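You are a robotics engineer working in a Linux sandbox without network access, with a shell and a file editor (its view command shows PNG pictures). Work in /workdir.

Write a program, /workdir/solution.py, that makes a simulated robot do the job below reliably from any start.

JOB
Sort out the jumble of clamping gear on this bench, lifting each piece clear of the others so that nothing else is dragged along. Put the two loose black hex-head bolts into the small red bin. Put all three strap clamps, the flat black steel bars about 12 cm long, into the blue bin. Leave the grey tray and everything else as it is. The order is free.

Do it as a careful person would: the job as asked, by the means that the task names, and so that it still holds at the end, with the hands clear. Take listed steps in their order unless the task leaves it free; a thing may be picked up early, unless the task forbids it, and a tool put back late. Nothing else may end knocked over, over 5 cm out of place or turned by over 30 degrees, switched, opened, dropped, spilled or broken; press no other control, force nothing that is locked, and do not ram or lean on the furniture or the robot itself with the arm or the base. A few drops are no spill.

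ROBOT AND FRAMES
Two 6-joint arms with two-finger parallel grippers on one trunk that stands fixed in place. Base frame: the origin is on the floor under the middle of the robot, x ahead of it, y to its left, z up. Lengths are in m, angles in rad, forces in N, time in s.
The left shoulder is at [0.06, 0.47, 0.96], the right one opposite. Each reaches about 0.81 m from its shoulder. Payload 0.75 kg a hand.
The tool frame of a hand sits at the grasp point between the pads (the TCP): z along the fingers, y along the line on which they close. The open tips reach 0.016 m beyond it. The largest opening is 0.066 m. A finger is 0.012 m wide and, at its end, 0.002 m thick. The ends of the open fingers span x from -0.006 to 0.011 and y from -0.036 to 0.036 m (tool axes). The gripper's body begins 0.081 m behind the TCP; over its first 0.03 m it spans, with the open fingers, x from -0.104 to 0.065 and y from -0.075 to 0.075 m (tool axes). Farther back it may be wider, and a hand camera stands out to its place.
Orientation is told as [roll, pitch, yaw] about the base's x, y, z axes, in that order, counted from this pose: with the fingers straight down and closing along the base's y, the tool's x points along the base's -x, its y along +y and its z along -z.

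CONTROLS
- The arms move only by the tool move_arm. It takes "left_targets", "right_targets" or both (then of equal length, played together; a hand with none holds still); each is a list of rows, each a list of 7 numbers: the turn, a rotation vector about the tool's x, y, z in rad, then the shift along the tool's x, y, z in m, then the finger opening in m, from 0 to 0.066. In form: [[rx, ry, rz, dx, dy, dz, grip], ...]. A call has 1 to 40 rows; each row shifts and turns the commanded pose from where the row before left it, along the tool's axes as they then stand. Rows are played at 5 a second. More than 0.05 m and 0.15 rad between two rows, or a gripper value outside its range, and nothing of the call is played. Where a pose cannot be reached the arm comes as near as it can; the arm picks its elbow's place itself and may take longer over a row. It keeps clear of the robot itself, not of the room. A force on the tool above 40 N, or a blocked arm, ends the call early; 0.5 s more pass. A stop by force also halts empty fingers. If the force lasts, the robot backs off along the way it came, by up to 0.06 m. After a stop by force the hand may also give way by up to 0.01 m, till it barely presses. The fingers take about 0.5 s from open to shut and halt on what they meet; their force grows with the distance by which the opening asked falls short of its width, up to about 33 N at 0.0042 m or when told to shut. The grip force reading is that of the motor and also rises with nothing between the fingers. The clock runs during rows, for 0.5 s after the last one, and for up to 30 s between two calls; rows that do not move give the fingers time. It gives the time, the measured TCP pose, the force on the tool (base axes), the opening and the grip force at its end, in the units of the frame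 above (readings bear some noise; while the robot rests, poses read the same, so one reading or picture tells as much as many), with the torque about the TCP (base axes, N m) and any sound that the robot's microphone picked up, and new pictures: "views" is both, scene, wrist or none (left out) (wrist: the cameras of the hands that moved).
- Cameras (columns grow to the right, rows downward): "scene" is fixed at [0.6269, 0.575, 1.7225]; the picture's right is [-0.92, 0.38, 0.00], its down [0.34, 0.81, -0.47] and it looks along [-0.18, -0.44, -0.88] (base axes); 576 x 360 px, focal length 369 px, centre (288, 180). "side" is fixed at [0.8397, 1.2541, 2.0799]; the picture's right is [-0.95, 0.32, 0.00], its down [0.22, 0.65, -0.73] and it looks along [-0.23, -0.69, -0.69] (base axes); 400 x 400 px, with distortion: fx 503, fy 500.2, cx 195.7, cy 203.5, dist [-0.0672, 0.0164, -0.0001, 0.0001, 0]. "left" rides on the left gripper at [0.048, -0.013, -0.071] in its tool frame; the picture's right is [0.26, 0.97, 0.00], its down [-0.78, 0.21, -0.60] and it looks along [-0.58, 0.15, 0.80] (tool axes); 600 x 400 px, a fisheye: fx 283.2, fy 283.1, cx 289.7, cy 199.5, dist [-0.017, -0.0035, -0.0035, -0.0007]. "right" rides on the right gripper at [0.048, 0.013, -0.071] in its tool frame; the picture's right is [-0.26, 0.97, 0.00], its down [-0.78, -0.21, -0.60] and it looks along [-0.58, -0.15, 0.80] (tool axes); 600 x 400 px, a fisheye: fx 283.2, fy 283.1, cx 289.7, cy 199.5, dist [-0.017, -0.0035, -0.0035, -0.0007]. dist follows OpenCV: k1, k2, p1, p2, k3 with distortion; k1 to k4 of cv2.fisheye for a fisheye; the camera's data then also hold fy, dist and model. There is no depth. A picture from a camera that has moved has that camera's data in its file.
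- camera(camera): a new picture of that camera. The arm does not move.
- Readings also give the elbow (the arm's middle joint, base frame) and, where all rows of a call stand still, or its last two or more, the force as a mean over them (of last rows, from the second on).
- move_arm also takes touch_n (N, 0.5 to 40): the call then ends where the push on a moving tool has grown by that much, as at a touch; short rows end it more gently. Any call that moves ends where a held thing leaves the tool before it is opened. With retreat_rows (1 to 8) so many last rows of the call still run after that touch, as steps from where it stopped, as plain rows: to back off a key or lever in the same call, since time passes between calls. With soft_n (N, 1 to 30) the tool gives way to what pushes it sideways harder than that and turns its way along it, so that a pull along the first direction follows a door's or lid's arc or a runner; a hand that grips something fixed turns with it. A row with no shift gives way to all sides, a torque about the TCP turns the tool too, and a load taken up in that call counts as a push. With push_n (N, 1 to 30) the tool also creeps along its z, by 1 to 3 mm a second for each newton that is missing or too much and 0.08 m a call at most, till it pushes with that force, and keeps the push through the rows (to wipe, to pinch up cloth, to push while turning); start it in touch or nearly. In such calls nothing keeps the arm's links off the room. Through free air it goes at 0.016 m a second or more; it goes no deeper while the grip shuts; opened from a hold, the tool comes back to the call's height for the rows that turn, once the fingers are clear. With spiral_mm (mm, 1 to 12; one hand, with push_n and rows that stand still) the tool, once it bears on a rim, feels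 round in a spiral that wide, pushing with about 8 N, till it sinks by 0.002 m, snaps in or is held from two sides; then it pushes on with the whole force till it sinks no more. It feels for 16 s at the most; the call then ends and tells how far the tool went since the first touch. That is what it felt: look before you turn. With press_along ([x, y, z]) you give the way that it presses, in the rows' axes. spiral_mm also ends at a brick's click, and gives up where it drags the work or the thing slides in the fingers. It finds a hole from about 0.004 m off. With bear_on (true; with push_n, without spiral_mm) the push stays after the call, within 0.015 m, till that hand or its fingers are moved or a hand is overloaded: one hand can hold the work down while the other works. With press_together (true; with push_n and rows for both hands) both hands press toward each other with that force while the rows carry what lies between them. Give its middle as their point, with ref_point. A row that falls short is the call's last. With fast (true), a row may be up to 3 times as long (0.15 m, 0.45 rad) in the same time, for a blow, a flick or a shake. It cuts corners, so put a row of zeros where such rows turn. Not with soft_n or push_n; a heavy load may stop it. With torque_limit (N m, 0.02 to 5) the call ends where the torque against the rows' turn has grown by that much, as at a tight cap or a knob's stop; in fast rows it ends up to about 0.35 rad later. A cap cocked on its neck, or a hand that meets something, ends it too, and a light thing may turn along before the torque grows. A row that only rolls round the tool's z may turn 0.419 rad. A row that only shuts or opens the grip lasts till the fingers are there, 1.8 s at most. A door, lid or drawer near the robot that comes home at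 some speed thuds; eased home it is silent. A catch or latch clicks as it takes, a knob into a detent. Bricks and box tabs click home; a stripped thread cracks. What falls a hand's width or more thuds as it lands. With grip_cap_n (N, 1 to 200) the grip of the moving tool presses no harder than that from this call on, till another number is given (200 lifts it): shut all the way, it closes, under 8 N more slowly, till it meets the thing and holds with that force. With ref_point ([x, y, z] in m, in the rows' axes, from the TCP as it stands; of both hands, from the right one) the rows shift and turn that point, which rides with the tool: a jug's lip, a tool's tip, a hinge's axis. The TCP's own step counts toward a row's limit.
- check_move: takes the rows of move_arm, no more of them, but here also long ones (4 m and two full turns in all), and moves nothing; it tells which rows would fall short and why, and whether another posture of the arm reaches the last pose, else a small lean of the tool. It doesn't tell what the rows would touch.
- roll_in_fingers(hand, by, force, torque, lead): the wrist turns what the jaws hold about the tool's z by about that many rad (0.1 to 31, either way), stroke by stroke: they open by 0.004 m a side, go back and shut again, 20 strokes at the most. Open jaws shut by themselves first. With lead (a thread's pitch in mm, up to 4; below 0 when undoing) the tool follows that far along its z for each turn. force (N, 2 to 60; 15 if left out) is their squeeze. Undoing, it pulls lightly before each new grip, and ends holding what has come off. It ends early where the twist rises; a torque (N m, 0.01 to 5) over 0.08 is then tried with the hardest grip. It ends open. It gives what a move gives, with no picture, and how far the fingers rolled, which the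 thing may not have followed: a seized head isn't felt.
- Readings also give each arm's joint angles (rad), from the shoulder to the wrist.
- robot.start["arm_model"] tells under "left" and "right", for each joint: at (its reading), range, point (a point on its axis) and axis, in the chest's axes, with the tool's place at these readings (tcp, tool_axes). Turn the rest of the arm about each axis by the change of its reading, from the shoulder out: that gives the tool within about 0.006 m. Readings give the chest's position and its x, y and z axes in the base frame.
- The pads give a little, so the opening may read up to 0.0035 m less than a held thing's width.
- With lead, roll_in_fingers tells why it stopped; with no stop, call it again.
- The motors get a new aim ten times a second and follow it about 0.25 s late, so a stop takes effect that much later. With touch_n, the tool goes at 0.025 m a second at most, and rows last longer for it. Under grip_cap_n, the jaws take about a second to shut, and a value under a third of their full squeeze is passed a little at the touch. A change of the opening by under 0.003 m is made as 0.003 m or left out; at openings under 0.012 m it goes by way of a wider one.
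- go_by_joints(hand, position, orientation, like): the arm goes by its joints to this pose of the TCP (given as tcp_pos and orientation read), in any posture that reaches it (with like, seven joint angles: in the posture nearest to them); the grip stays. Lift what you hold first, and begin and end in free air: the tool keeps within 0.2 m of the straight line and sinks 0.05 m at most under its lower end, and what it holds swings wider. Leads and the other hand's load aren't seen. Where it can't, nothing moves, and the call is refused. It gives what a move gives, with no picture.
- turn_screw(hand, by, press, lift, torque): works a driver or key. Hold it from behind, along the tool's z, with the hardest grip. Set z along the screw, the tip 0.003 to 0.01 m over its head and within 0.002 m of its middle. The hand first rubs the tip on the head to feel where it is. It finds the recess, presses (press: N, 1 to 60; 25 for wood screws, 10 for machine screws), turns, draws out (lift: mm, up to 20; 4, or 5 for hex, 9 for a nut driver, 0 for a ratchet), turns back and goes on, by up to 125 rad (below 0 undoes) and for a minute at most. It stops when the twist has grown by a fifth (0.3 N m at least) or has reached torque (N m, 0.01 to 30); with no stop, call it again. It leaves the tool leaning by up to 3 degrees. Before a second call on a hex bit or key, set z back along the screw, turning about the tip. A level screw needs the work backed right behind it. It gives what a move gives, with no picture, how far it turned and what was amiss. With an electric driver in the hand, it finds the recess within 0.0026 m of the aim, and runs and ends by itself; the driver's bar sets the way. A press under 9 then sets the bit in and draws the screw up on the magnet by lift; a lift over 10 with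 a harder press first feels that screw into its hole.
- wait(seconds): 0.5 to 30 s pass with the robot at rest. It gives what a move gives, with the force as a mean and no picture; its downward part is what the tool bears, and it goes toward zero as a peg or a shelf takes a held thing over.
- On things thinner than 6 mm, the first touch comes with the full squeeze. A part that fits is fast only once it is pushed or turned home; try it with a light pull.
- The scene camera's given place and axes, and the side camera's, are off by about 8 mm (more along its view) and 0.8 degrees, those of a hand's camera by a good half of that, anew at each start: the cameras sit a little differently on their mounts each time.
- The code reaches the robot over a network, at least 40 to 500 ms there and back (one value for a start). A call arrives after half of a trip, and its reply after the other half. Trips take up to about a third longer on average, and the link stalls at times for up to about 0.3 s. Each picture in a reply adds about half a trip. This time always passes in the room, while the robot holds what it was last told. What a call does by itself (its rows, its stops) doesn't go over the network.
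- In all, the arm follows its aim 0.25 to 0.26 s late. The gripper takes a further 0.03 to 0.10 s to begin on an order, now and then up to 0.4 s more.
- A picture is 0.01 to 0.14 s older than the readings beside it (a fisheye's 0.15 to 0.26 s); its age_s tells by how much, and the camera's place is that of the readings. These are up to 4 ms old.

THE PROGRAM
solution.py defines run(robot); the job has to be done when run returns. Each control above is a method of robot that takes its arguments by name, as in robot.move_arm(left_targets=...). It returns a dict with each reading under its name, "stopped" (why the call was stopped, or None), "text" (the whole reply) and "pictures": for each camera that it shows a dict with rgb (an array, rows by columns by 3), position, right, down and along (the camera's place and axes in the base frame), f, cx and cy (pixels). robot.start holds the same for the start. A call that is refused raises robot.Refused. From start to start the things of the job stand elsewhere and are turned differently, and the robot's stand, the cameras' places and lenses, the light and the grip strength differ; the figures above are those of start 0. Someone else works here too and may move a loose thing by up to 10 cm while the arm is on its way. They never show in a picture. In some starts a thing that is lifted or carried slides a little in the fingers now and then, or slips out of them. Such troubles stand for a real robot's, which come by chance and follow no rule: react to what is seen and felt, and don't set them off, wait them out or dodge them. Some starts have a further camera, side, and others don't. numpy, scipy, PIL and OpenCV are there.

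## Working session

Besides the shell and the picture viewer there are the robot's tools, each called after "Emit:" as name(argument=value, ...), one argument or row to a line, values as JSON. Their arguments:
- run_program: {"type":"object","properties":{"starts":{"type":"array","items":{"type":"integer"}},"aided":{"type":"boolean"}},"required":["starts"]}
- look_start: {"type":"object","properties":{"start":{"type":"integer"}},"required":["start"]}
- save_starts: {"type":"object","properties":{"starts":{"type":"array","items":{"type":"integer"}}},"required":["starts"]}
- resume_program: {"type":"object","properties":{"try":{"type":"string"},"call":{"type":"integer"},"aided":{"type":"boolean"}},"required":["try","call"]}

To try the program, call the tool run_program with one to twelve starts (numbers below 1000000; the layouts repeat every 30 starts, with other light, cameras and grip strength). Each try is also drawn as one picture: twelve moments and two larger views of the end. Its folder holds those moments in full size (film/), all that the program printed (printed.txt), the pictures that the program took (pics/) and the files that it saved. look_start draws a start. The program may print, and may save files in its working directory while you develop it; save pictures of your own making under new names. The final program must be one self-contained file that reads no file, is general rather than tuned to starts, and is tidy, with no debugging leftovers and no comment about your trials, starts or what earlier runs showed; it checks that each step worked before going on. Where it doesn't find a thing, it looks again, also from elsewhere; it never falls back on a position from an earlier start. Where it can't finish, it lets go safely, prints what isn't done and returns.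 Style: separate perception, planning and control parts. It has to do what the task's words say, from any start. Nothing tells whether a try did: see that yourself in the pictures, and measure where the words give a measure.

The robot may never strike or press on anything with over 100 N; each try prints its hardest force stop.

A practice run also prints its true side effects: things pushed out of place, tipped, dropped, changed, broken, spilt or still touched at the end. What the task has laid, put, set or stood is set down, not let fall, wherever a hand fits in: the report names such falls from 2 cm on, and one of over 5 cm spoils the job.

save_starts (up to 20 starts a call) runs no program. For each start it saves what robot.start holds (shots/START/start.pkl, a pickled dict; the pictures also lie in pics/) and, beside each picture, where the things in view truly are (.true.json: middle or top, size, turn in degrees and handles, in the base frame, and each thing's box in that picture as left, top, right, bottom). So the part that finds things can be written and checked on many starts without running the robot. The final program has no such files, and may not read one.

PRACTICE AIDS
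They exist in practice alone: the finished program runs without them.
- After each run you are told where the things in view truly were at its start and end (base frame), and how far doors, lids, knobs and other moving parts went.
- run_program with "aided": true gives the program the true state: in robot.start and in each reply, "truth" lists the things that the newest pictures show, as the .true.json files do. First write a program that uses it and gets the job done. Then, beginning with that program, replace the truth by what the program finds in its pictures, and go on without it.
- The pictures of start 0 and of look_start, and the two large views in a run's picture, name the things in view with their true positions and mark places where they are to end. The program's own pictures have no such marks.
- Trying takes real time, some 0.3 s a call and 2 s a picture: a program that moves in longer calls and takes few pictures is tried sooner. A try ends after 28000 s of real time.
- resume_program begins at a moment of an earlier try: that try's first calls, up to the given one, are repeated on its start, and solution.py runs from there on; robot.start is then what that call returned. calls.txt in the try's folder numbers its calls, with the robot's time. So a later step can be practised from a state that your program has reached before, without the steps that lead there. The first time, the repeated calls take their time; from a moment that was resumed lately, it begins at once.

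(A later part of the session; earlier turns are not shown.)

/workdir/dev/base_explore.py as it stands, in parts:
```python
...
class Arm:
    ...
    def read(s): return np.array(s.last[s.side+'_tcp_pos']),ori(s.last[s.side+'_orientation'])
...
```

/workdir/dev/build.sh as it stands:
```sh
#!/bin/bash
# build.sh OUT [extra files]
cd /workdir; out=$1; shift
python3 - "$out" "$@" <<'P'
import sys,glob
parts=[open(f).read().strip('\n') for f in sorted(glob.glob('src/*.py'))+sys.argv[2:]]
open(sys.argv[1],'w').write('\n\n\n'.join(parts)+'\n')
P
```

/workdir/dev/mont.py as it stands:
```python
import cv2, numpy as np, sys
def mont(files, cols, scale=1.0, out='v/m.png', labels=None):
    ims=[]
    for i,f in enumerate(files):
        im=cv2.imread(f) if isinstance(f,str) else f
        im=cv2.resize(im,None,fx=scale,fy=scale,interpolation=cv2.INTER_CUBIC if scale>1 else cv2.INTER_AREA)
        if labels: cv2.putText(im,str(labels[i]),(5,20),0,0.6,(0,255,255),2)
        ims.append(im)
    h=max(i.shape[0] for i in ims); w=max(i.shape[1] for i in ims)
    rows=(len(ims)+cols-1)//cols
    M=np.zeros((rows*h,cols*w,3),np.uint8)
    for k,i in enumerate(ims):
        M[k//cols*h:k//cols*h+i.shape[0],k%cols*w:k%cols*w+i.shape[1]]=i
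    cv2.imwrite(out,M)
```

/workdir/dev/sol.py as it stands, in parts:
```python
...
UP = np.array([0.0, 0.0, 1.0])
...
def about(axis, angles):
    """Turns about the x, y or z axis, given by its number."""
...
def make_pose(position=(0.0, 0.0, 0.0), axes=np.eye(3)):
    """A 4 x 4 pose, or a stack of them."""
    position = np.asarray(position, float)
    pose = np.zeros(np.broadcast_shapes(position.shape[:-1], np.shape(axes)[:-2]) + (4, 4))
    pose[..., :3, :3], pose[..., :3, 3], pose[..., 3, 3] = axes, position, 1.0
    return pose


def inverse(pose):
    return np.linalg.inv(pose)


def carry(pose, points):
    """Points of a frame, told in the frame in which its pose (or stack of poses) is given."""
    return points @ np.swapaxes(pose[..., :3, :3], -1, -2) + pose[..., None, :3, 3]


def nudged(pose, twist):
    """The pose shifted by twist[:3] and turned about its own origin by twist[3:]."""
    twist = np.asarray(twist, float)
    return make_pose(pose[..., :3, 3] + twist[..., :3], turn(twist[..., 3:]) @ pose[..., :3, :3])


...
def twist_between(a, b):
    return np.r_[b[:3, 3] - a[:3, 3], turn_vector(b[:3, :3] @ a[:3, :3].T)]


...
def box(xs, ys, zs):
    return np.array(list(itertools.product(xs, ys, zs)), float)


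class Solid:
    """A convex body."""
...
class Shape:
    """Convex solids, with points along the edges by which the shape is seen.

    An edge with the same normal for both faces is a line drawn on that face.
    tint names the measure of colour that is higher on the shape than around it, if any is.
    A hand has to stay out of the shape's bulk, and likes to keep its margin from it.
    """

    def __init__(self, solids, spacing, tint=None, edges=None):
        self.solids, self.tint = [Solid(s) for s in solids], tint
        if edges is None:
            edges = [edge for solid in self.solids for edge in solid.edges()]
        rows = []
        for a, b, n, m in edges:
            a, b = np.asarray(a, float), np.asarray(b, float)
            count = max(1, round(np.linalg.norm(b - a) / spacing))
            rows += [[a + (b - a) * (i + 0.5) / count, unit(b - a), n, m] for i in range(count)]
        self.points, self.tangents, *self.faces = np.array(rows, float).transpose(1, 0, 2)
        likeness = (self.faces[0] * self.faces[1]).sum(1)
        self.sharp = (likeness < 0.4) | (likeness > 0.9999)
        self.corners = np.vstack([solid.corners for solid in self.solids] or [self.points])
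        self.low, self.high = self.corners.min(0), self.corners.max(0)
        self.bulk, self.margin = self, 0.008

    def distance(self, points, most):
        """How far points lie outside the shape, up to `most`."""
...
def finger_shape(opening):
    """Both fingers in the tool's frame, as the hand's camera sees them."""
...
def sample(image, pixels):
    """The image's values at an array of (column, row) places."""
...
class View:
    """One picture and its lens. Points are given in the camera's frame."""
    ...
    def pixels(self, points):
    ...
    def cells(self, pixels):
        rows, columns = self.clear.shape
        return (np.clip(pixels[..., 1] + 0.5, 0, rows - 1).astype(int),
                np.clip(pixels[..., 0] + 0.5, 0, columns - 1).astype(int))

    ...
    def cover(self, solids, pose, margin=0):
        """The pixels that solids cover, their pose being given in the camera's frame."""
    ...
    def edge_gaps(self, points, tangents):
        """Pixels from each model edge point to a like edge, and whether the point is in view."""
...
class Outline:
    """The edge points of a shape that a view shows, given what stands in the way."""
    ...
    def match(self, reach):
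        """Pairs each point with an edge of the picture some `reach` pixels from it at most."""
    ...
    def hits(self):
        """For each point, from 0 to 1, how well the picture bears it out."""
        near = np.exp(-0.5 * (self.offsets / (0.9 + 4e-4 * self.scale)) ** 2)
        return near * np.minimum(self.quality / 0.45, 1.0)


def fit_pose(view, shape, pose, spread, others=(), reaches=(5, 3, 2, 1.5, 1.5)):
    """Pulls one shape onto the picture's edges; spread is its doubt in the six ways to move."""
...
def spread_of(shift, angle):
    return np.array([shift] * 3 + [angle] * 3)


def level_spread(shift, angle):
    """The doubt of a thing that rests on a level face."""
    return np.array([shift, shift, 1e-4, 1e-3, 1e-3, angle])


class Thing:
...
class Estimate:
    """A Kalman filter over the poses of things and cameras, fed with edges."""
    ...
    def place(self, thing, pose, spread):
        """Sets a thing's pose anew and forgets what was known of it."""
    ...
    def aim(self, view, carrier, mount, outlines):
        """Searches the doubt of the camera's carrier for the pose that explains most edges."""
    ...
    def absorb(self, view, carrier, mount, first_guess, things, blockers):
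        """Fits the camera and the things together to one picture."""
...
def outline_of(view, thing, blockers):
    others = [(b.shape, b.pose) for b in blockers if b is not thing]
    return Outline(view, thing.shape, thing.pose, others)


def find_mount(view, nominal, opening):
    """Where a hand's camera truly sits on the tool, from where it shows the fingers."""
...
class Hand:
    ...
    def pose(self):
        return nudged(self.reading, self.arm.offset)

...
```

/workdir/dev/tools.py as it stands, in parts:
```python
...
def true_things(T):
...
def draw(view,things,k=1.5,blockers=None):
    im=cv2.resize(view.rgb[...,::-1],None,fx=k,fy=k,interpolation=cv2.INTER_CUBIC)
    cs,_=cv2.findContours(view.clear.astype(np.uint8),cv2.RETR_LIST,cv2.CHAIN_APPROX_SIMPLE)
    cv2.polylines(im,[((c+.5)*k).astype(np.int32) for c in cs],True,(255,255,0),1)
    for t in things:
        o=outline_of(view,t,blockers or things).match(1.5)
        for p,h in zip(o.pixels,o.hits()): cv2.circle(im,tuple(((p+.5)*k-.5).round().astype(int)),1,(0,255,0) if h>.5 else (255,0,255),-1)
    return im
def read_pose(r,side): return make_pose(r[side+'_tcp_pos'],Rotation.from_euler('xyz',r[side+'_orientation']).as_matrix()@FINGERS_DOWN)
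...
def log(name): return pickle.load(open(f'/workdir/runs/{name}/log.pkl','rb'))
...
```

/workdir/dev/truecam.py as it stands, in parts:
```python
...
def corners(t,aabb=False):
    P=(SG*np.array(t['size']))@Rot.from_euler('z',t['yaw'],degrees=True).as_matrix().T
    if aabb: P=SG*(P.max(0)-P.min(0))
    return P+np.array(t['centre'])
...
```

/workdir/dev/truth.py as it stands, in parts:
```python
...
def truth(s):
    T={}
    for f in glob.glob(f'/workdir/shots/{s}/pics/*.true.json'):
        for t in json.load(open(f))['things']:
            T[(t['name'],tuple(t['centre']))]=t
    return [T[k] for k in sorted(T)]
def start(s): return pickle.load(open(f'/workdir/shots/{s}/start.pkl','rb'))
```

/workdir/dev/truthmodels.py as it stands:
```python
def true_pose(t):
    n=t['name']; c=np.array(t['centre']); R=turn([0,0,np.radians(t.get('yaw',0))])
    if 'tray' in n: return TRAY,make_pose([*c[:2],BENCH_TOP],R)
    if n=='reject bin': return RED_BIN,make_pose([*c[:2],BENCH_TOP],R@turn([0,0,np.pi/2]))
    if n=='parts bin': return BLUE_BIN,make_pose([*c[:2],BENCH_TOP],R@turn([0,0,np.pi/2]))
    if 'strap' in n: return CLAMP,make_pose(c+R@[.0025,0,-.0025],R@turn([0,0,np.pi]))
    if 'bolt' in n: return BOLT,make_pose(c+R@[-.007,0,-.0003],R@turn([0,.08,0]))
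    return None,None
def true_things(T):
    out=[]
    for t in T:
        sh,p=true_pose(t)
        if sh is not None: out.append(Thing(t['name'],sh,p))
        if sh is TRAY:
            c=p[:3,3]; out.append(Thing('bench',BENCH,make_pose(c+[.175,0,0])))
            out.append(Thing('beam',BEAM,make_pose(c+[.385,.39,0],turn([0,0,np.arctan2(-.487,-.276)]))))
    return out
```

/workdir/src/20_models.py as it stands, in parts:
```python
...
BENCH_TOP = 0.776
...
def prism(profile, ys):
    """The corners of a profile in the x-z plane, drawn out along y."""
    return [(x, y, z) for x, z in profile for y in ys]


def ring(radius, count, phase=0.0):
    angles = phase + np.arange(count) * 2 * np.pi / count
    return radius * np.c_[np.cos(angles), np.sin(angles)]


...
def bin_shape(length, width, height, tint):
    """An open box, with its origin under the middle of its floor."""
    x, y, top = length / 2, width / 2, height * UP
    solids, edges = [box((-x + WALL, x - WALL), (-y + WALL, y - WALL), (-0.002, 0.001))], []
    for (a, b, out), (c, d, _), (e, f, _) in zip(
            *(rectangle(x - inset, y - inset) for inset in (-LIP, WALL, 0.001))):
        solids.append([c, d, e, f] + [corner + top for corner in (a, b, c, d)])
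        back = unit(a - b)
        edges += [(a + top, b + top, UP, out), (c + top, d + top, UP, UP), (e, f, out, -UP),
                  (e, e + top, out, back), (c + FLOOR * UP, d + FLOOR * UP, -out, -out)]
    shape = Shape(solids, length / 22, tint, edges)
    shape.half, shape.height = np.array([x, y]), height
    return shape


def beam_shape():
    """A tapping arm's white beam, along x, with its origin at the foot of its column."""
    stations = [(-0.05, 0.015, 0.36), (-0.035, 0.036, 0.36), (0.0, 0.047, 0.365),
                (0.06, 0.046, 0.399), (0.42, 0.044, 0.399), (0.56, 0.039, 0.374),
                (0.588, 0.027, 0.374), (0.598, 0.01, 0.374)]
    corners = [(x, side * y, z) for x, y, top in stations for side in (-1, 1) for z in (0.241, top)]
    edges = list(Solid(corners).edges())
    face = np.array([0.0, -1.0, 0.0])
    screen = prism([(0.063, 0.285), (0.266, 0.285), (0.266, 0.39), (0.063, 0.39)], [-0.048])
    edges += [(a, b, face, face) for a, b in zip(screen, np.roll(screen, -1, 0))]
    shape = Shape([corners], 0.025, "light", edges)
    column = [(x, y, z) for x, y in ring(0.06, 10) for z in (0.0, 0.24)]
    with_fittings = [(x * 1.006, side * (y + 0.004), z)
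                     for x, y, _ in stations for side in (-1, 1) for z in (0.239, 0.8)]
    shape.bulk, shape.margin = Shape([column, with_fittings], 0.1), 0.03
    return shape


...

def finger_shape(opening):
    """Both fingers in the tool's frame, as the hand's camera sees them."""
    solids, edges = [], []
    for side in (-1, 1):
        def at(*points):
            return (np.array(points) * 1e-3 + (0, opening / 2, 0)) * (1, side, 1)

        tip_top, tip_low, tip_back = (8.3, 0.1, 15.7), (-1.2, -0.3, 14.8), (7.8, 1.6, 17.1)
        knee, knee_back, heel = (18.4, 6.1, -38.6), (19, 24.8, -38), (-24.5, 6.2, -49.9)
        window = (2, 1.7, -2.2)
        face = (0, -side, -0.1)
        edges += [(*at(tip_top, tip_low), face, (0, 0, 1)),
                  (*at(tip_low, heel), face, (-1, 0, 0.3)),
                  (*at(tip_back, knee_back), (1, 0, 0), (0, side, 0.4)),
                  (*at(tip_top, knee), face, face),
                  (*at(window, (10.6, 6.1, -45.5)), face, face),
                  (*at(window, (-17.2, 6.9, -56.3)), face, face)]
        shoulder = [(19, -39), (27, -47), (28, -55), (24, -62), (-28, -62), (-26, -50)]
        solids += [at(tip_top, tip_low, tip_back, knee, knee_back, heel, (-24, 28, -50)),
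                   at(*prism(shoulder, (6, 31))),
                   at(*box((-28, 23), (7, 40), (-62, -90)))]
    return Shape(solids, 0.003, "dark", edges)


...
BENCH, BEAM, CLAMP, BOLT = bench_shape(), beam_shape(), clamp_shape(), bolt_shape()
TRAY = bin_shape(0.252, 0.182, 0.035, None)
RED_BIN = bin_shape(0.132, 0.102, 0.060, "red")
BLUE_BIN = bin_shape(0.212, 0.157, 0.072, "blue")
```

View /workdir/v/a.png

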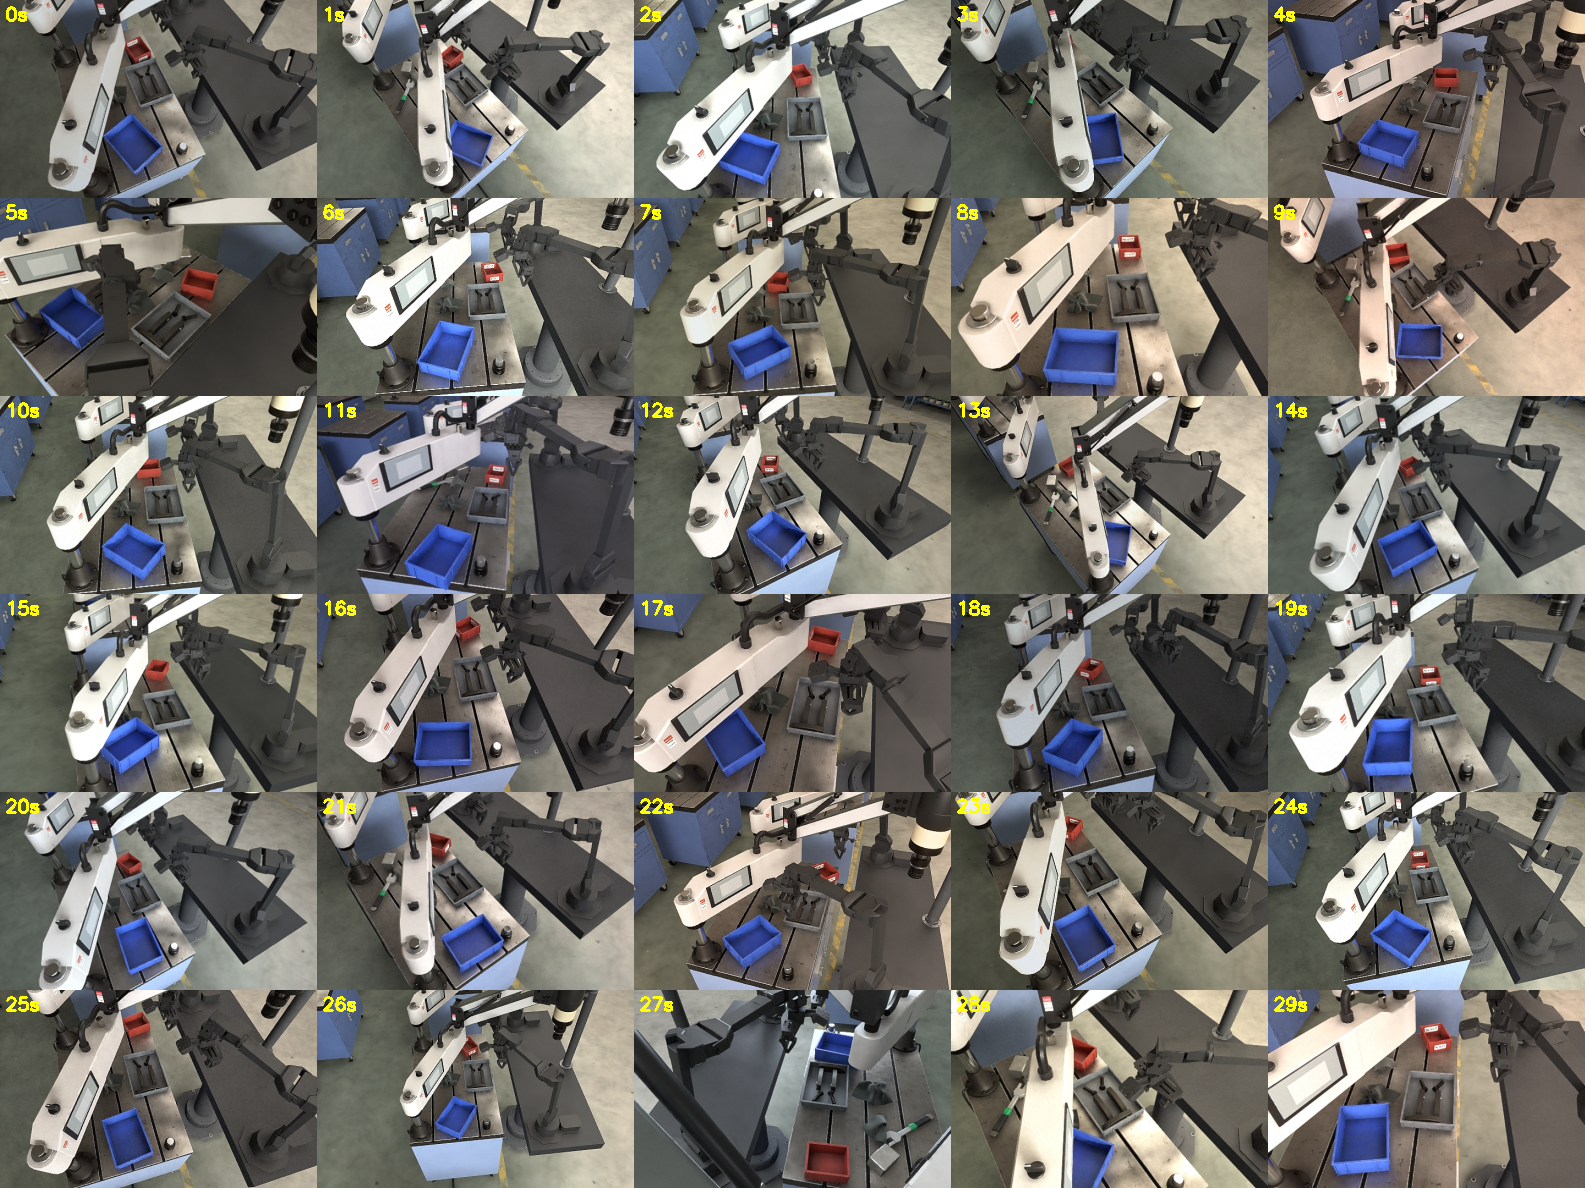

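```bash
cd /workdir; dev/build.sh dev/sol.py; cd dev; cat > t5.py <<'E'
from tools import *
ims=[]
for s,c in [(0,'scene'),(4,'scene'),(5,'scene'),(27,'scene'),(0,'side'),(5,'left'),(8,'right'),(27,'left'),(27,'right')]:
    d=start(s); T=true_things(truth(s)); E=Estimate()
    for t in T: E.place(t,t.pose,level_spread(.0005,.002))
    v=View(d['pictures'][c]); cam=Thing(c); m=np.eye(4)
    if v.fisheye:
        rp=read_pose(d,c); m,_=find_mount(v,inverse(rp)@v.given_pose,.0659); E.place(cam,rp,spread_of(.006,.05)); v=View(d['pictures'][c]); v.clear=v.lens_area&~v.cover(finger_shape(.0659).solids,inverse(m),4)
    else: E.place(cam,v.pose,spread_of(.008,.014))
    v.pose=cam.pose@m
    g=E.aim(v,cam,m,[outline_of(v,t,T) for t in T]); E.absorb(v,cam,m,g,T,T); ims.append(draw(v,T,1.3))
    print(s,c,[(t.name[:4],len(h),round(float(h.mean()),2)) for t in T for h in [outline_of(v,t,T).match(1.5).hits()] if len(h)])
mont(ims,3,.7,'/workdir/v/a.png')
E
python3 t5.py
```

```text
0 scene [('long', 58, 0.84), ('long', 47, 0.76), ('part', 184, 0.74), ('reje', 215, 0.65), ('repo', 182, 0.82), ('benc', 198, 0.74), ('beam', 104, 0.56), ('stra', 82, 0.94), ('stra', 64, 0.67), ('stra', 69, 0.88)]
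4 scene [('long', 45, 0.85), ('long', 46, 0.79), ('part', 228, 0.76), ('reje', 187, 0.7), ('repo', 180, 0.9), ('benc', 249, 0.71), ('beam', 105, 0.46), ('stra', 54, 0.84), ('stra', 57, 0.73), ('stra', 76, 0.79)]
5 scene [('long', 54, 0.88), ('long', 55, 0.86), ('part', 226, 0.63), ('reje', 186, 0.73), ('repo', 227, 0.85), ('benc', 254, 0.51), ('beam', 91, 0.43), ('stra', 85, 0.83), ('stra', 72, 0.66), ('stra', 82, 0.85)]
27 scene [('long', 59, 0.74), ('long', 64, 0.74), ('part', 140, 0.71), ('reje', 217, 0.93), ('repo', 168, 0.86), ('benc', 246, 0.73), ('beam', 54, 0.46), ('stra', 72, 0.69), ('stra', 86, 0.77), ('stra', 69, 0.66)]
0 side [('long', 53, 0.84), ('long', 42, 0.82), ('part', 229, 0.71), ('reje', 198, 0.63), ('repo', 225, 0.73), ('benc', 227, 0.69), ('beam', 105, 0.73), ('stra', 77, 0.95), ('stra', 59, 0.56), ('stra', 78, 0.87)]
5 left [('long', 35, 0.91), ('long', 49, 0.89), ('part', 222, 0.8), ('reje', 27, 0.69), ('repo', 115, 0.83), ('benc', 145, 0.74), ('beam', 26, 0.15), ('stra', 28, 0.55), ('stra', 49, 0.8), ('stra', 83, 0.75)]
8 right [('long', 65, 0.76), ('long', 60, 0.76), ('reje', 46, 0.67), ('repo', 143, 0.87), ('benc', 228, 0.68), ('beam', 8, 0.05), ('stra', 18, 0.84), ('stra', 21, 0.7), ('stra', 32, 0.73)]
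27 left [('long', 54, 0.87), ('part', 178, 0.81), ('reje', 5, 0.78), ('repo', 90, 0.91), ('benc', 171, 0.73), ('beam', 8, 0.24), ('stra', 87, 0.73), ('stra', 88, 0.61), ('stra', 24, 0.75)]
27 right [('long', 64, 0.82), ('long', 59, 0.84), ('part', 118, 0.79), ('reje', 58, 0.69), ('repo', 154, 0.81), ('benc', 207, 0.69), ('beam', 9, 0.03), ('stra', 78, 0.75), ('stra', 41, 0.68), ('stra', 32, 0.8)]
```

View /workdir/v/a.png

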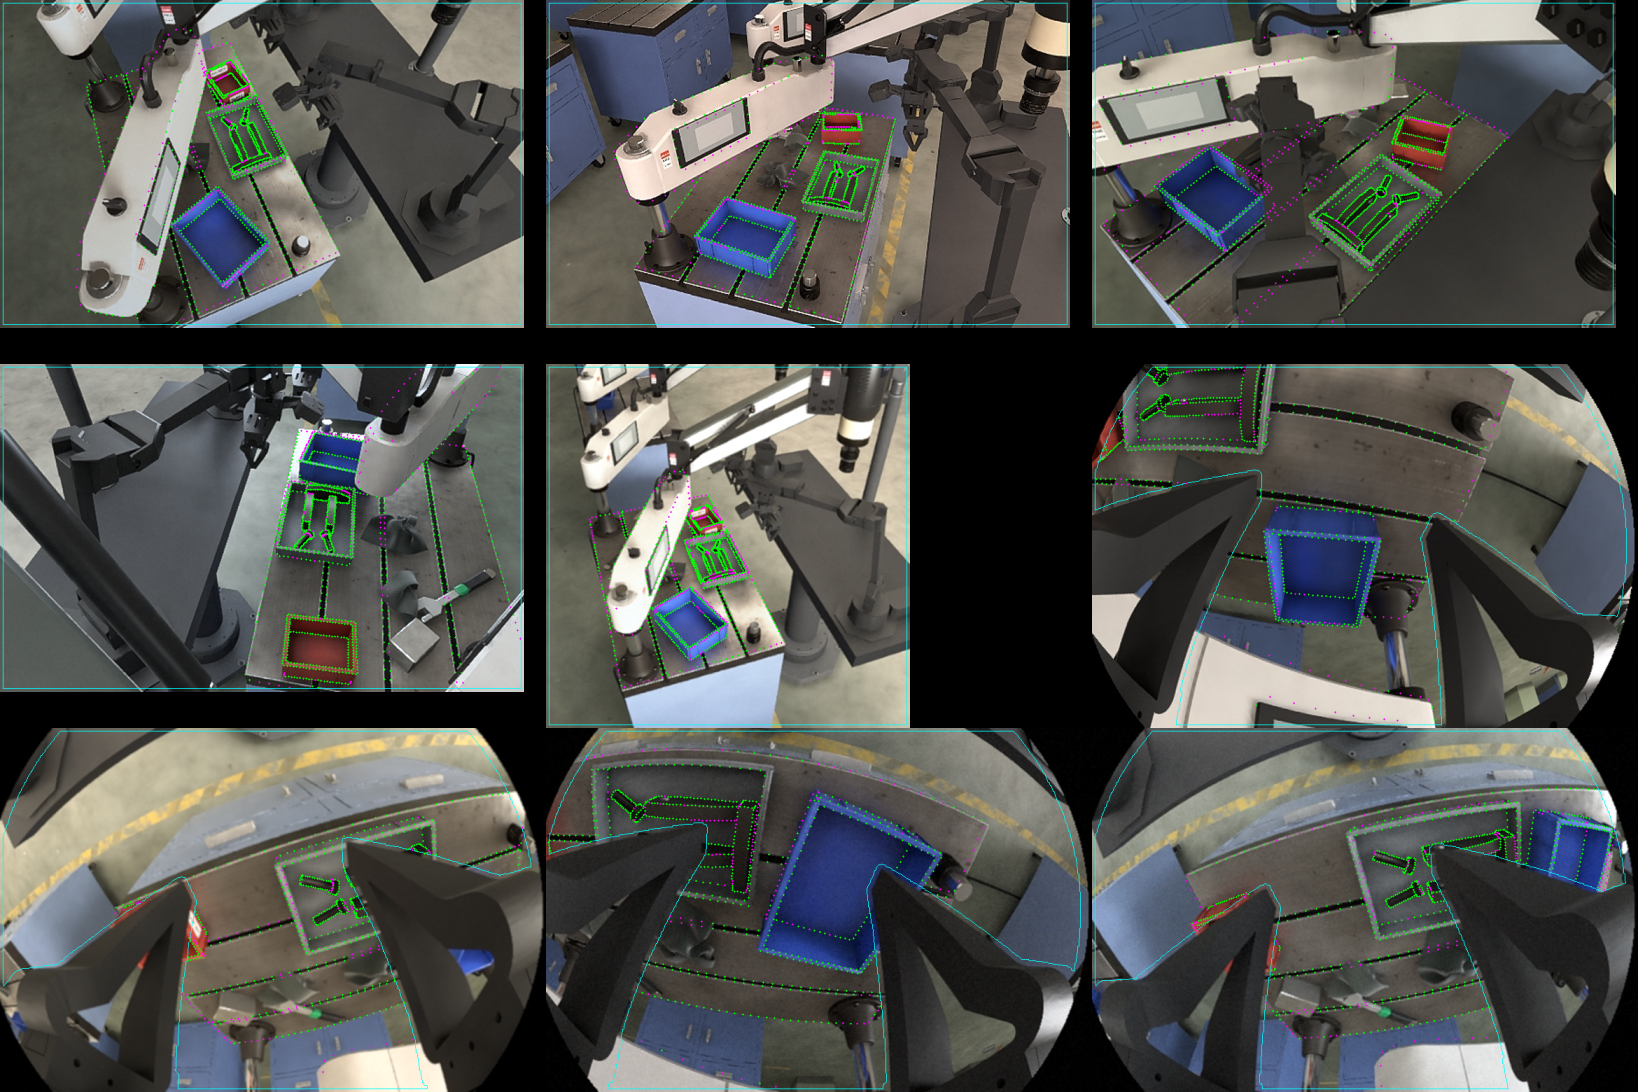

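```bash
cd /workdir/dev; export OMP_NUM_THREADS=1; cat > reg.py <<'E'
from tools import *
# registers every start picture against the true tray/bins/bench; saves camera poses
out={}
for s in range(30):
  d=start(s)
  for c in d['pictures']:
    A=true_things(truth(s)); T=[t for t in A if t.shape in(TRAY,RED_BIN,BLUE_BIN,BENCH)]; E=Estimate()
    for t in T: E.place(t,t.pose,level_spread(.0005,.004))
    v=View(d['pictures'][c]); cam=Thing(c); m=np.eye(4)
    if v.fisheye:
        rp=read_pose(d,c); m,_=find_mount(v,inverse(rp)@v.given_pose,.0659); E.place(cam,rp,spread_of(.006,.05)); v=View(d['pictures'][c]); v.clear=v.lens_area&~v.cover(finger_shape(.0659).solids,inverse(m),4)
    else: E.place(cam,v.pose,spread_of(.008,.014))
    v.pose=cam.pose@m
    g=E.aim(v,cam,m,[outline_of(v,t,A) for t in T]); E.absorb(v,cam,m,g,T,A); out[s,c]=(v.pose,m)
pickle.dump(out,open('reg.pkl','wb'))
E
python3 reg.py
cat >> tools.py <<'E'
def regview(s,c):
    pose,m=pickle.load(open('/workdir/dev/reg.pkl','rb'))[s,c]; v=View(start(s)['pictures'][c]); v.pose=pose
    if v.fisheye: v.clear=v.lens_area&~v.cover(finger_shape(.0659).solids,inverse(m),4)
    return v
E
python3 - <<'P'
from tools import *
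# ortho pictures of the beam's near face (y=-.04) and top (z=.39)
ims=[]
for s,c,kind in [(4,'scene',0),(11,'scene',0),(5,'scene',0),(22,'scene',0),(4,'scene',2),(11,'scene',2),(1,'scene',1),(3,'scene',1),(13,'scene',1),(21,'scene',1)]:
    v=regview(s,c); B=[t for t in true_things(truth(s)) if t.shape is BEAM][0]
    u,w=np.meshgrid(np.arange(-.1,.68,.001),np.arange(.45,.2,-.001) if kind==0 else np.arange(.125,-.125,-.001) if kind==1 else np.arange(.24,-.01,-.001))
    Pn=np.stack([u,0*u-.04,w],-1) if kind==0 else np.stack([u,w,0*u+.39],-1) if kind==1 else np.stack([u,0*u,w],-1)
    im=sample(v.rgb,v.pixels(carry(inverse(v.pose)@B.pose,Pn)))[...,::-1].copy()
    for x in np.arange(-.1,.68,.05): cv2.line(im,(round((x+.1)*1e3),0),(round((x+.1)*1e3),8),(0,255,255)); cv2.putText(im,'%d'%round(x*1e3),(round((x+.1)*1e3)-10,20),0,.35,(0,255,255))
    for y in range(0,250,25): cv2.line(im,(0,y),(12,y),(0,255,255)); cv2.putText(im,'%d'%round(w[y,0]*1e3),(14,y+4),0,.35,(0,255,255))
    ims.append(im)
mont(ims,2,1,'/workdir/v/a.png')
P
```

```text
(no output)
```

View /workdir/v/a.png

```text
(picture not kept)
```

```bash
cd /workdir
python3 - <<'P'
def sub(f,a,b):
    s=open(f).read(); assert a in s,(f,a); open(f,'w').write(s.replace(a,b,1))
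f='src/20_models.py'
s=open(f).read(); i=s.index("def beam_shape"); j=s.index("def finger_shape")
s=s[:i]+'''def cone(*levels):
    return [(x, y, z) for radius, z in levels for x, y in ring(radius, 12)]


def beam_shape():
    """A tapping arm's white beam, along x, with its origin at the foot of its column."""
    stations = [(-0.046, 0.012, 0.36), (-0.033, 0.033, 0.36), (0.0, 0.046, 0.365),
                (0.062, 0.046, 0.396), (0.33, 0.046, 0.396), (0.44, 0.042, 0.396),
                (0.56, 0.036, 0.374), (0.585, 0.026, 0.374), (0.596, 0.01, 0.374)]
    body = [(x, side * y, z) for x, y, top in stations for side in (-1, 1) for z in (0.245, top)]
    solids = [body, cone((0.07, 0.0), (0.07, 0.012)), cone((0.041, 0.012), (0.028, 0.09)),
              cone((0.021, 0.09), (0.021, 0.215))]
    edges = [edge for corners in solids for edge in Solid(corners).edges()]
    face = np.array([0.0, -1.0, 0.0])
    screen = prism([(0.064, 0.293), (0.268, 0.293), (0.268, 0.396), (0.064, 0.396)], [-0.048])
    edges += [(a, b, face, face) for a, b in zip(screen, np.roll(screen, -1, 0))]
    shape = Shape(solids, 0.02, "light", edges)
    shape.core = box(np.linspace(-0.01, 0.55, 9), [0.0], [0.275])
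    keep_out = [(x * 1.006, side * (y + 0.004), z)
                for x, y, _ in stations for side in (-1, 1) for z in (0.239, 0.8)]
    shape.bulk, shape.margin = Shape([cone((0.05, 0.0), (0.04, 0.24)), keep_out], 0.1), 0.03
    return shape


def clamp_shape():
    """A strap clamp standing on its straight edge, nose along x, about its centre of mass."""
    profile = np.array([(-0.062, 0.0), (0.062, 0.0), (0.062, 0.0222), (0.0335, 0.0338),
                        (-0.0195, 0.0396), (-0.062, 0.034)]) - (-0.0025, 0.0175)
    shape = Shape([prism(profile, (-0.0091, 0.0091))], 0.005, "dark")
    shape.lies = about(0, np.array([0.0, 0.5, -0.5]) * np.pi)
    shape.core = box(np.linspace(-0.05, 0.055, 4), [0.0], (-0.009, 0.006))
    shape.waist, shape.heavy = box([0.0], (-0.01, 0.01), (-0.0175, 0.0203)), True
    return shape


def bolt_shape():
    """A hex-head bolt pointing along x, about its centre of mass."""
    head = [(x, y, z) for x in (-0.023, -0.013) for y, z in ring(0.0134, 6)]
    shank = [(x, y, z) for x in (-0.0135, 0.037) for y, z in ring(0.0075, 10)]
    shape = Shape([head, shank], 0.004, "dark")
    shape.lies = about(1, np.array([0.08, -np.pi / 2]))
    shape.core = np.vstack([box(np.linspace(-0.008, 0.032, 4), [0], [0]), box([-0.018], (-0.008, 0.008), [0])])
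    shape.waist, shape.heavy = box((-0.027, 0.037), (-0.0075, 0.0075), (-0.005, 0.005)), False
    return shape


'''+s[j:]
s=s.replace("    shape.half, shape.height = np.array([x, y]), height\n","    shape.half, shape.height = np.array([x, y]), height\n    shape.core = box((-0.85 * x, 0, 0.85 * x), (-0.8 * y, 0, 0.8 * y), [0.7 * height])\n")
open(f,'w').write(s)
sub('src/10_geometry.py',"        self.bulk, self.margin = self, 0.008\n","        self.bulk, self.margin = self, 0.008\n        self.lies, self.core = np.eye(3)[None], self.corners\n")
sub('src/10_geometry.py',"    A hand has to stay out","    core holds points well inside its outline, and lies the attitudes in which it can rest.\n    A hand has to stay out")
P
cat > src/35_search.py <<'E'
# --------------------------------------------------------------------------------------
# Perception: searching pictures for a shape
# --------------------------------------------------------------------------------------

def tint_map(view, tint, pixels_per_metre):
    """For each pixel, from 0 to 1, how well its colour suits a shape."""
    brightness, blueness, redness = cv2.split(view.layers)
    if tint == "dark":
        window = np.ones((int(0.07 * pixels_per_metre) | 1,) * 2, np.uint8)
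        measure = (cv2.morphologyEx(brightness, cv2.MORPH_CLOSE, window) - brightness) / 0.55
        measure *= np.maximum(blueness, redness) < 0.45
    elif tint == "light":
        measure = 1.6 + (brightness - np.percentile(brightness, 95)) / 0.4 - 5 * np.abs(blueness)
    elif tint:
        measure = ((blueness if tint == "blue" else redness) - 0.22) / 0.2
    else:
        measure = 2 - np.maximum(blueness, redness) / 0.15
    return np.where(view.clear, np.clip(measure, 0, 1), 0.45)


def resting_poses(shape, spots, floor, step):
    """Every way in which a shape can rest at the spots, in turns that move its ends by a step."""
    yaws = np.linspace(0, 2 * np.pi, min(int(np.pi * np.ptp(shape.corners[:, 0]) / step), 72), endpoint=False)
    axes = (about(2, yaws)[:, None] @ shape.lies).reshape(-1, 3, 3)
    heights = floor - (axes[:, 2] @ shape.corners.T).min(1).clip(max=0) * (len(shape.lies) > 1)
    return make_pose(spots[:, None] * (1, 1, 0) + heights[:, None] * UP, axes).reshape(-1, 4, 4)


def spots_around(pose, half, step):
    xs, ys = (np.linspace(-h, h, int(2 * h / step) + 2) for h in half)
    return carry(pose, np.dstack([*np.meshgrid(xs, ys), np.zeros((len(ys), len(xs)))]).reshape(-1, 3))


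class Search:
    """Finds poses at which a shape agrees with some views, from coarse to fine."""

    def __init__(self, views, shape, near):
        self.views, self.shape = views, shape
        self.scales = [view.focal[0] / np.linalg.norm(view.pose[:3, 3] - near) for view in views]
        self.tints = [tint_map(view, shape.tint, scale) for view, scale in zip(views, self.scales)]
        self.random = np.random.default_rng(0)
        self.chosen = self.random.permutation(len(shape.points))[:130]

    def colour_scores(self, poses):
        points = carry(poses, self.shape.core).reshape(-1, 3)
        return np.mean([tint[view.cells(view.pixels(carry(inverse(view.pose), points)))]
                        for view, tint in zip(self.views, self.tints)], 0).reshape(len(poses), -1).mean(1)

    def edge_scores(self, poses, tolerance):
        shape, chosen = self.shape, self.chosen
        points, total, count = shape.points[chosen], np.zeros(len(poses)), np.full(len(poses), 3.0)
        for view, scale in zip(self.views, self.scales):
            eyes = np.einsum("ni,nij->nj", view.pose[:3, 3] - poses[:, :3, 3], poses[:, :3, :3])
            first, second = (eyes @ face[chosen].T > (face[chosen] * points).sum(1) for face in shape.faces)
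            kept = (first != second) | (first & shape.sharp[chosen])
            to_camera, owners = inverse(view.pose) @ poses, kept.nonzero()[0]
            gaps, shown = view.edge_gaps(carry(to_camera, points)[kept],
                                         (shape.tangents[chosen] @ to_camera[:, :3, :3].swapaxes(1, 2))[kept])
            closeness = np.exp(-0.5 * (gaps / max(tolerance * scale, 1.2)) ** 2)
            total += np.bincount(owners, closeness * shown, len(poses))
            count += np.bincount(owners, np.where(shown, 1.0, 0.25), len(poses))
        return total / count

    def distinct(self, poses, scores, gap, count):
        """The best poses, leaving out those that are much like a better one."""
        order = np.argsort(-scores)[:1500]
        marks, kept = carry(poses[order], np.array([self.shape.low, self.shape.high])), []
        while len(order) and len(kept) < count:
            kept.append(order[0])
            apart = np.abs(marks - marks[0]).max((1, 2)) > gap
            order, marks = order[apart], marks[apart]
        return poses[kept]

    def best(self, poses, step, count, tilting=False):
        """Narrows poses that lie a step apart down to a few."""
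        colours = self.colour_scores(poses)
        poses = poses[colours > min(np.sort(colours)[-3000:][0], colours.max() - 0.15)]
        angle = 1.5 / np.ptp(self.shape.corners[:, 0])
        scatter = np.array([1, 1, 1, angle, angle, angle] if tilting else [1, 1, 0, 0, 0, angle])
        for share, parents in ((0.6, 12 * count), (0.35, 5 * count), (0.2, 2 * count), (0.12, count)):
            scores = np.concatenate([self.edge_scores(part, share * step) * (0.4 + self.colour_scores(part))
                                     for part in np.array_split(poses, len(poses) // 3000 + 1)])
            best = self.distinct(poses, scores, 1.2 * step, parents)
            twists = self.random.normal(size=(len(best), 30, 6)) * scatter * 0.7 * share * step
            poses = np.concatenate([best, nudged(best[:, None], twists).reshape(-1, 4, 4)])
        return best
E
dev/build.sh dev/sol.py; cd dev; cat > t6.py <<'E'
from tools import *
import time
cams=sys.argv[1].split(','); shape=globals()[sys.argv[2]]; step=float(sys.argv[3])
for s in map(int,sys.argv[4:] or range(30)):
    V=[regview(s,c) for c in cams]; A=true_things(truth(s)); t=[t for t in A if t.shape is shape][0]; B=[t for t in A if t.shape is BEAM][0]
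    if shape is not BEAM:
        for v in V: v.clear=v.clear&~v.cover(BEAM.solids[:1],inverse(v.pose)@B.pose,2)
    t0=time.time()
    c=make_pose([.72,.3,BENCH_TOP]) if shape is BEAM else make_pose([.5,0,BENCH_TOP])
    P=resting_poses(shape,spots_around(c,(.3,.3) if shape is BEAM else (.3,.55),step),BENCH_TOP,step)
    S=Search(V,shape,c[:3,3]); R=[]
    for p in S.best(P,step,5):
        for v in V: p,o=fit_pose(v,shape,p,level_spread(.005,.03),reaches=(2,1.5))
        h=np.concatenate([Outline(v,shape,p).match(1.5).hits() for v in V]); tw=twist_between(t.pose,p)
        R.append((round(h.sum()/(len(h)+10),2),round(S.colour_scores(p[None])[0],2),int(1e3*np.linalg.norm(tw[:3])),round((np.degrees(tw[5])+90)%180-90)))
    R.sort(key=lambda r:-r[0]*(.4+r[1])); wrong=[r for r in R if r[2]>25 or abs(r[3])>15]
    print(s,*R[0],'| wrong',*(wrong[0] if wrong else ''),'%.1fs'%(time.time()-t0),'BAD'*(R[0] in wrong))
E
export OMP_NUM_THREADS=1; (python3 t6.py scene BEAM .025 > /tmp/a.txt & python3 t6.py scene TRAY .02 > /tmp/b.txt; wait); paste /tmp/a.txt /tmp/b.txt
```

```text
0 0.55 0.87 2 -1 | wrong 0.42 0.79 68 1 0.3s 	0 0.76 1.0 1 0 | wrong 1.1s 
1 0.45 0.96 15 0 | wrong 0.44 0.94 108 -1 0.3s 	1 0.72 0.94 0 0 | wrong 1.1s 
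2 0.56 0.9 0 1 | wrong 0.41 0.88 48 1 0.3s 	2 0.77 1.0 1 0 | wrong 0.57 1.0 33 0 0.8s 
3 0.52 0.8 1 0 | wrong 0.42 0.83 31 -1 0.3s 	3 0.73 0.94 0 0 | wrong 1.2s 
4 0.6 0.96 3 0 | wrong 0.4 0.98 46 1 0.3s 	4 0.86 1.0 1 0 | wrong 0.66 0.94 34 0 1.2s 
5 0.47 0.63 12 -2 | wrong 0.46 0.64 28 -1 0.2s 	5 0.81 1.0 0 0 | wrong 0.62 0.96 30 0 0.9s 
6 0.53 1.0 2 1 | wrong 0.34 0.99 87 -1 0.3s 	6 0.73 1.0 1 0 | wrong 0.58 1.0 35 0 1.1s 
7 0.62 0.87 6 -1 | wrong 0.42 0.98 42 1 0.3s 	7 0.72 1.0 0 0 | wrong 0.53 1.0 37 -1 0.9s 
8 0.58 0.89 4 -1 | wrong 0.46 0.93 31 0 0.3s 	8 0.74 1.0 7 0 | wrong 0.56 1.0 26 -1 1.0s 
9 0.48 0.74 12 2 | wrong 0.47 0.74 507 0 0.3s 	9 0.72 0.98 1 0 | wrong 1.0s 
10 0.59 0.89 4 0 | wrong 0.44 1.0 40 0 0.3s 	10 0.73 1.0 0 0 | wrong 0.53 1.0 27 0 0.8s 
11 0.53 0.92 7 -1 | wrong 0.37 0.82 140 0 0.3s 	11 0.79 1.0 0 0 | wrong 0.61 1.0 43 0 1.1s 
12 0.62 1.0 3 0 | wrong 0.43 1.0 50 1 0.3s 	12 0.73 1.0 1 0 | wrong 0.58 1.0 34 -2 0.8s 
13 0.58 0.67 4 0 | wrong 0.45 0.61 107 0 0.3s 	13 0.7 0.88 0 0 | wrong 0.54 1.0 419 0 1.1s 
14 0.6 0.87 2 0 | wrong 0.55 0.84 52 0 0.3s 	14 0.71 1.0 0 -1 | wrong 0.59 1.0 29 0 0.8s 
15 0.6 1.0 0 0 | wrong 0.44 0.89 32 0 0.3s 	15 0.69 1.0 1 -1 | wrong 0.55 1.0 40 -1 0.7s 
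16 0.6 1.0 2 -1 | wrong 0.48 0.88 46 0 0.3s 	16 0.76 1.0 0 0 | wrong 0.55 1.0 26 0 1.1s 
17 0.62 0.95 2 0 | wrong 0.47 0.98 33 0 0.3s 	17 0.77 1.0 0 0 | wrong 0.8s 
18 0.59 1.0 3 0 | wrong 0.38 1.0 64 1 0.3s 	18 0.72 1.0 0 0 | wrong 0.6 1.0 40 0 1.1s 
19 0.59 0.88 1 0 | wrong 0.4 0.97 61 0 0.3s 	19 0.71 1.0 0 -1 | wrong 0.6 1.0 37 0 0.9s 
20 0.55 0.95 6 1 | wrong 0.52 0.84 106 -1 0.2s 	20 0.69 1.0 1 -1 | wrong 0.65 1.0 32 0 0.9s 
21 0.59 0.95 2 -1 | wrong 0.48 0.94 31 0 0.3s 	21 0.74 0.94 0 0 | wrong 0.57 1.0 28 -1 1.0s 
22 0.57 0.9 0 0 | wrong 0.45 0.84 462 2 0.3s 	22 0.7 1.0 0 -1 | wrong 0.52 1.0 29 0 1.0s 
23 0.62 1.0 1 0 | wrong 0.5 0.8 41 0 0.3s 	23 0.71 1.0 1 -1 | wrong 0.62 1.0 29 0 1.0s 
24 0.56 0.87 2 0 | wrong 0.45 1.0 48 0 0.3s 	24 0.73 1.0 0 0 | wrong 0.58 1.0 39 -2 0.8s 
25 0.62 1.0 1 0 | wrong 0.5 0.89 55 0 0.3s 	25 0.7 1.0 2 0 | wrong 0.54 1.0 28 0 1.0s 
26 0.62 0.85 4 0 | wrong 0.49 1.0 42 -1 0.3s 	26 0.73 1.0 1 0 | wrong 0.61 1.0 29 0 1.1s 
27 0.4 0.62 28 0 | wrong 0.4 0.62 28 0 0.3s BAD	27 0.8 1.0 0 0 | wrong 0.63 1.0 33 0 1.0s 
28 0.52 0.81 4 0 | wrong 0.47 0.73 73 0 0.3s 	28 0.71 1.0 0 0 | wrong 0.8s 
29 0.51 0.87 4 0 | wrong 0.46 0.87 57 0 0.3s 	29 0.75 1.0 0 0 | wrong 0.6 1.0 28 0 0.8s 
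```

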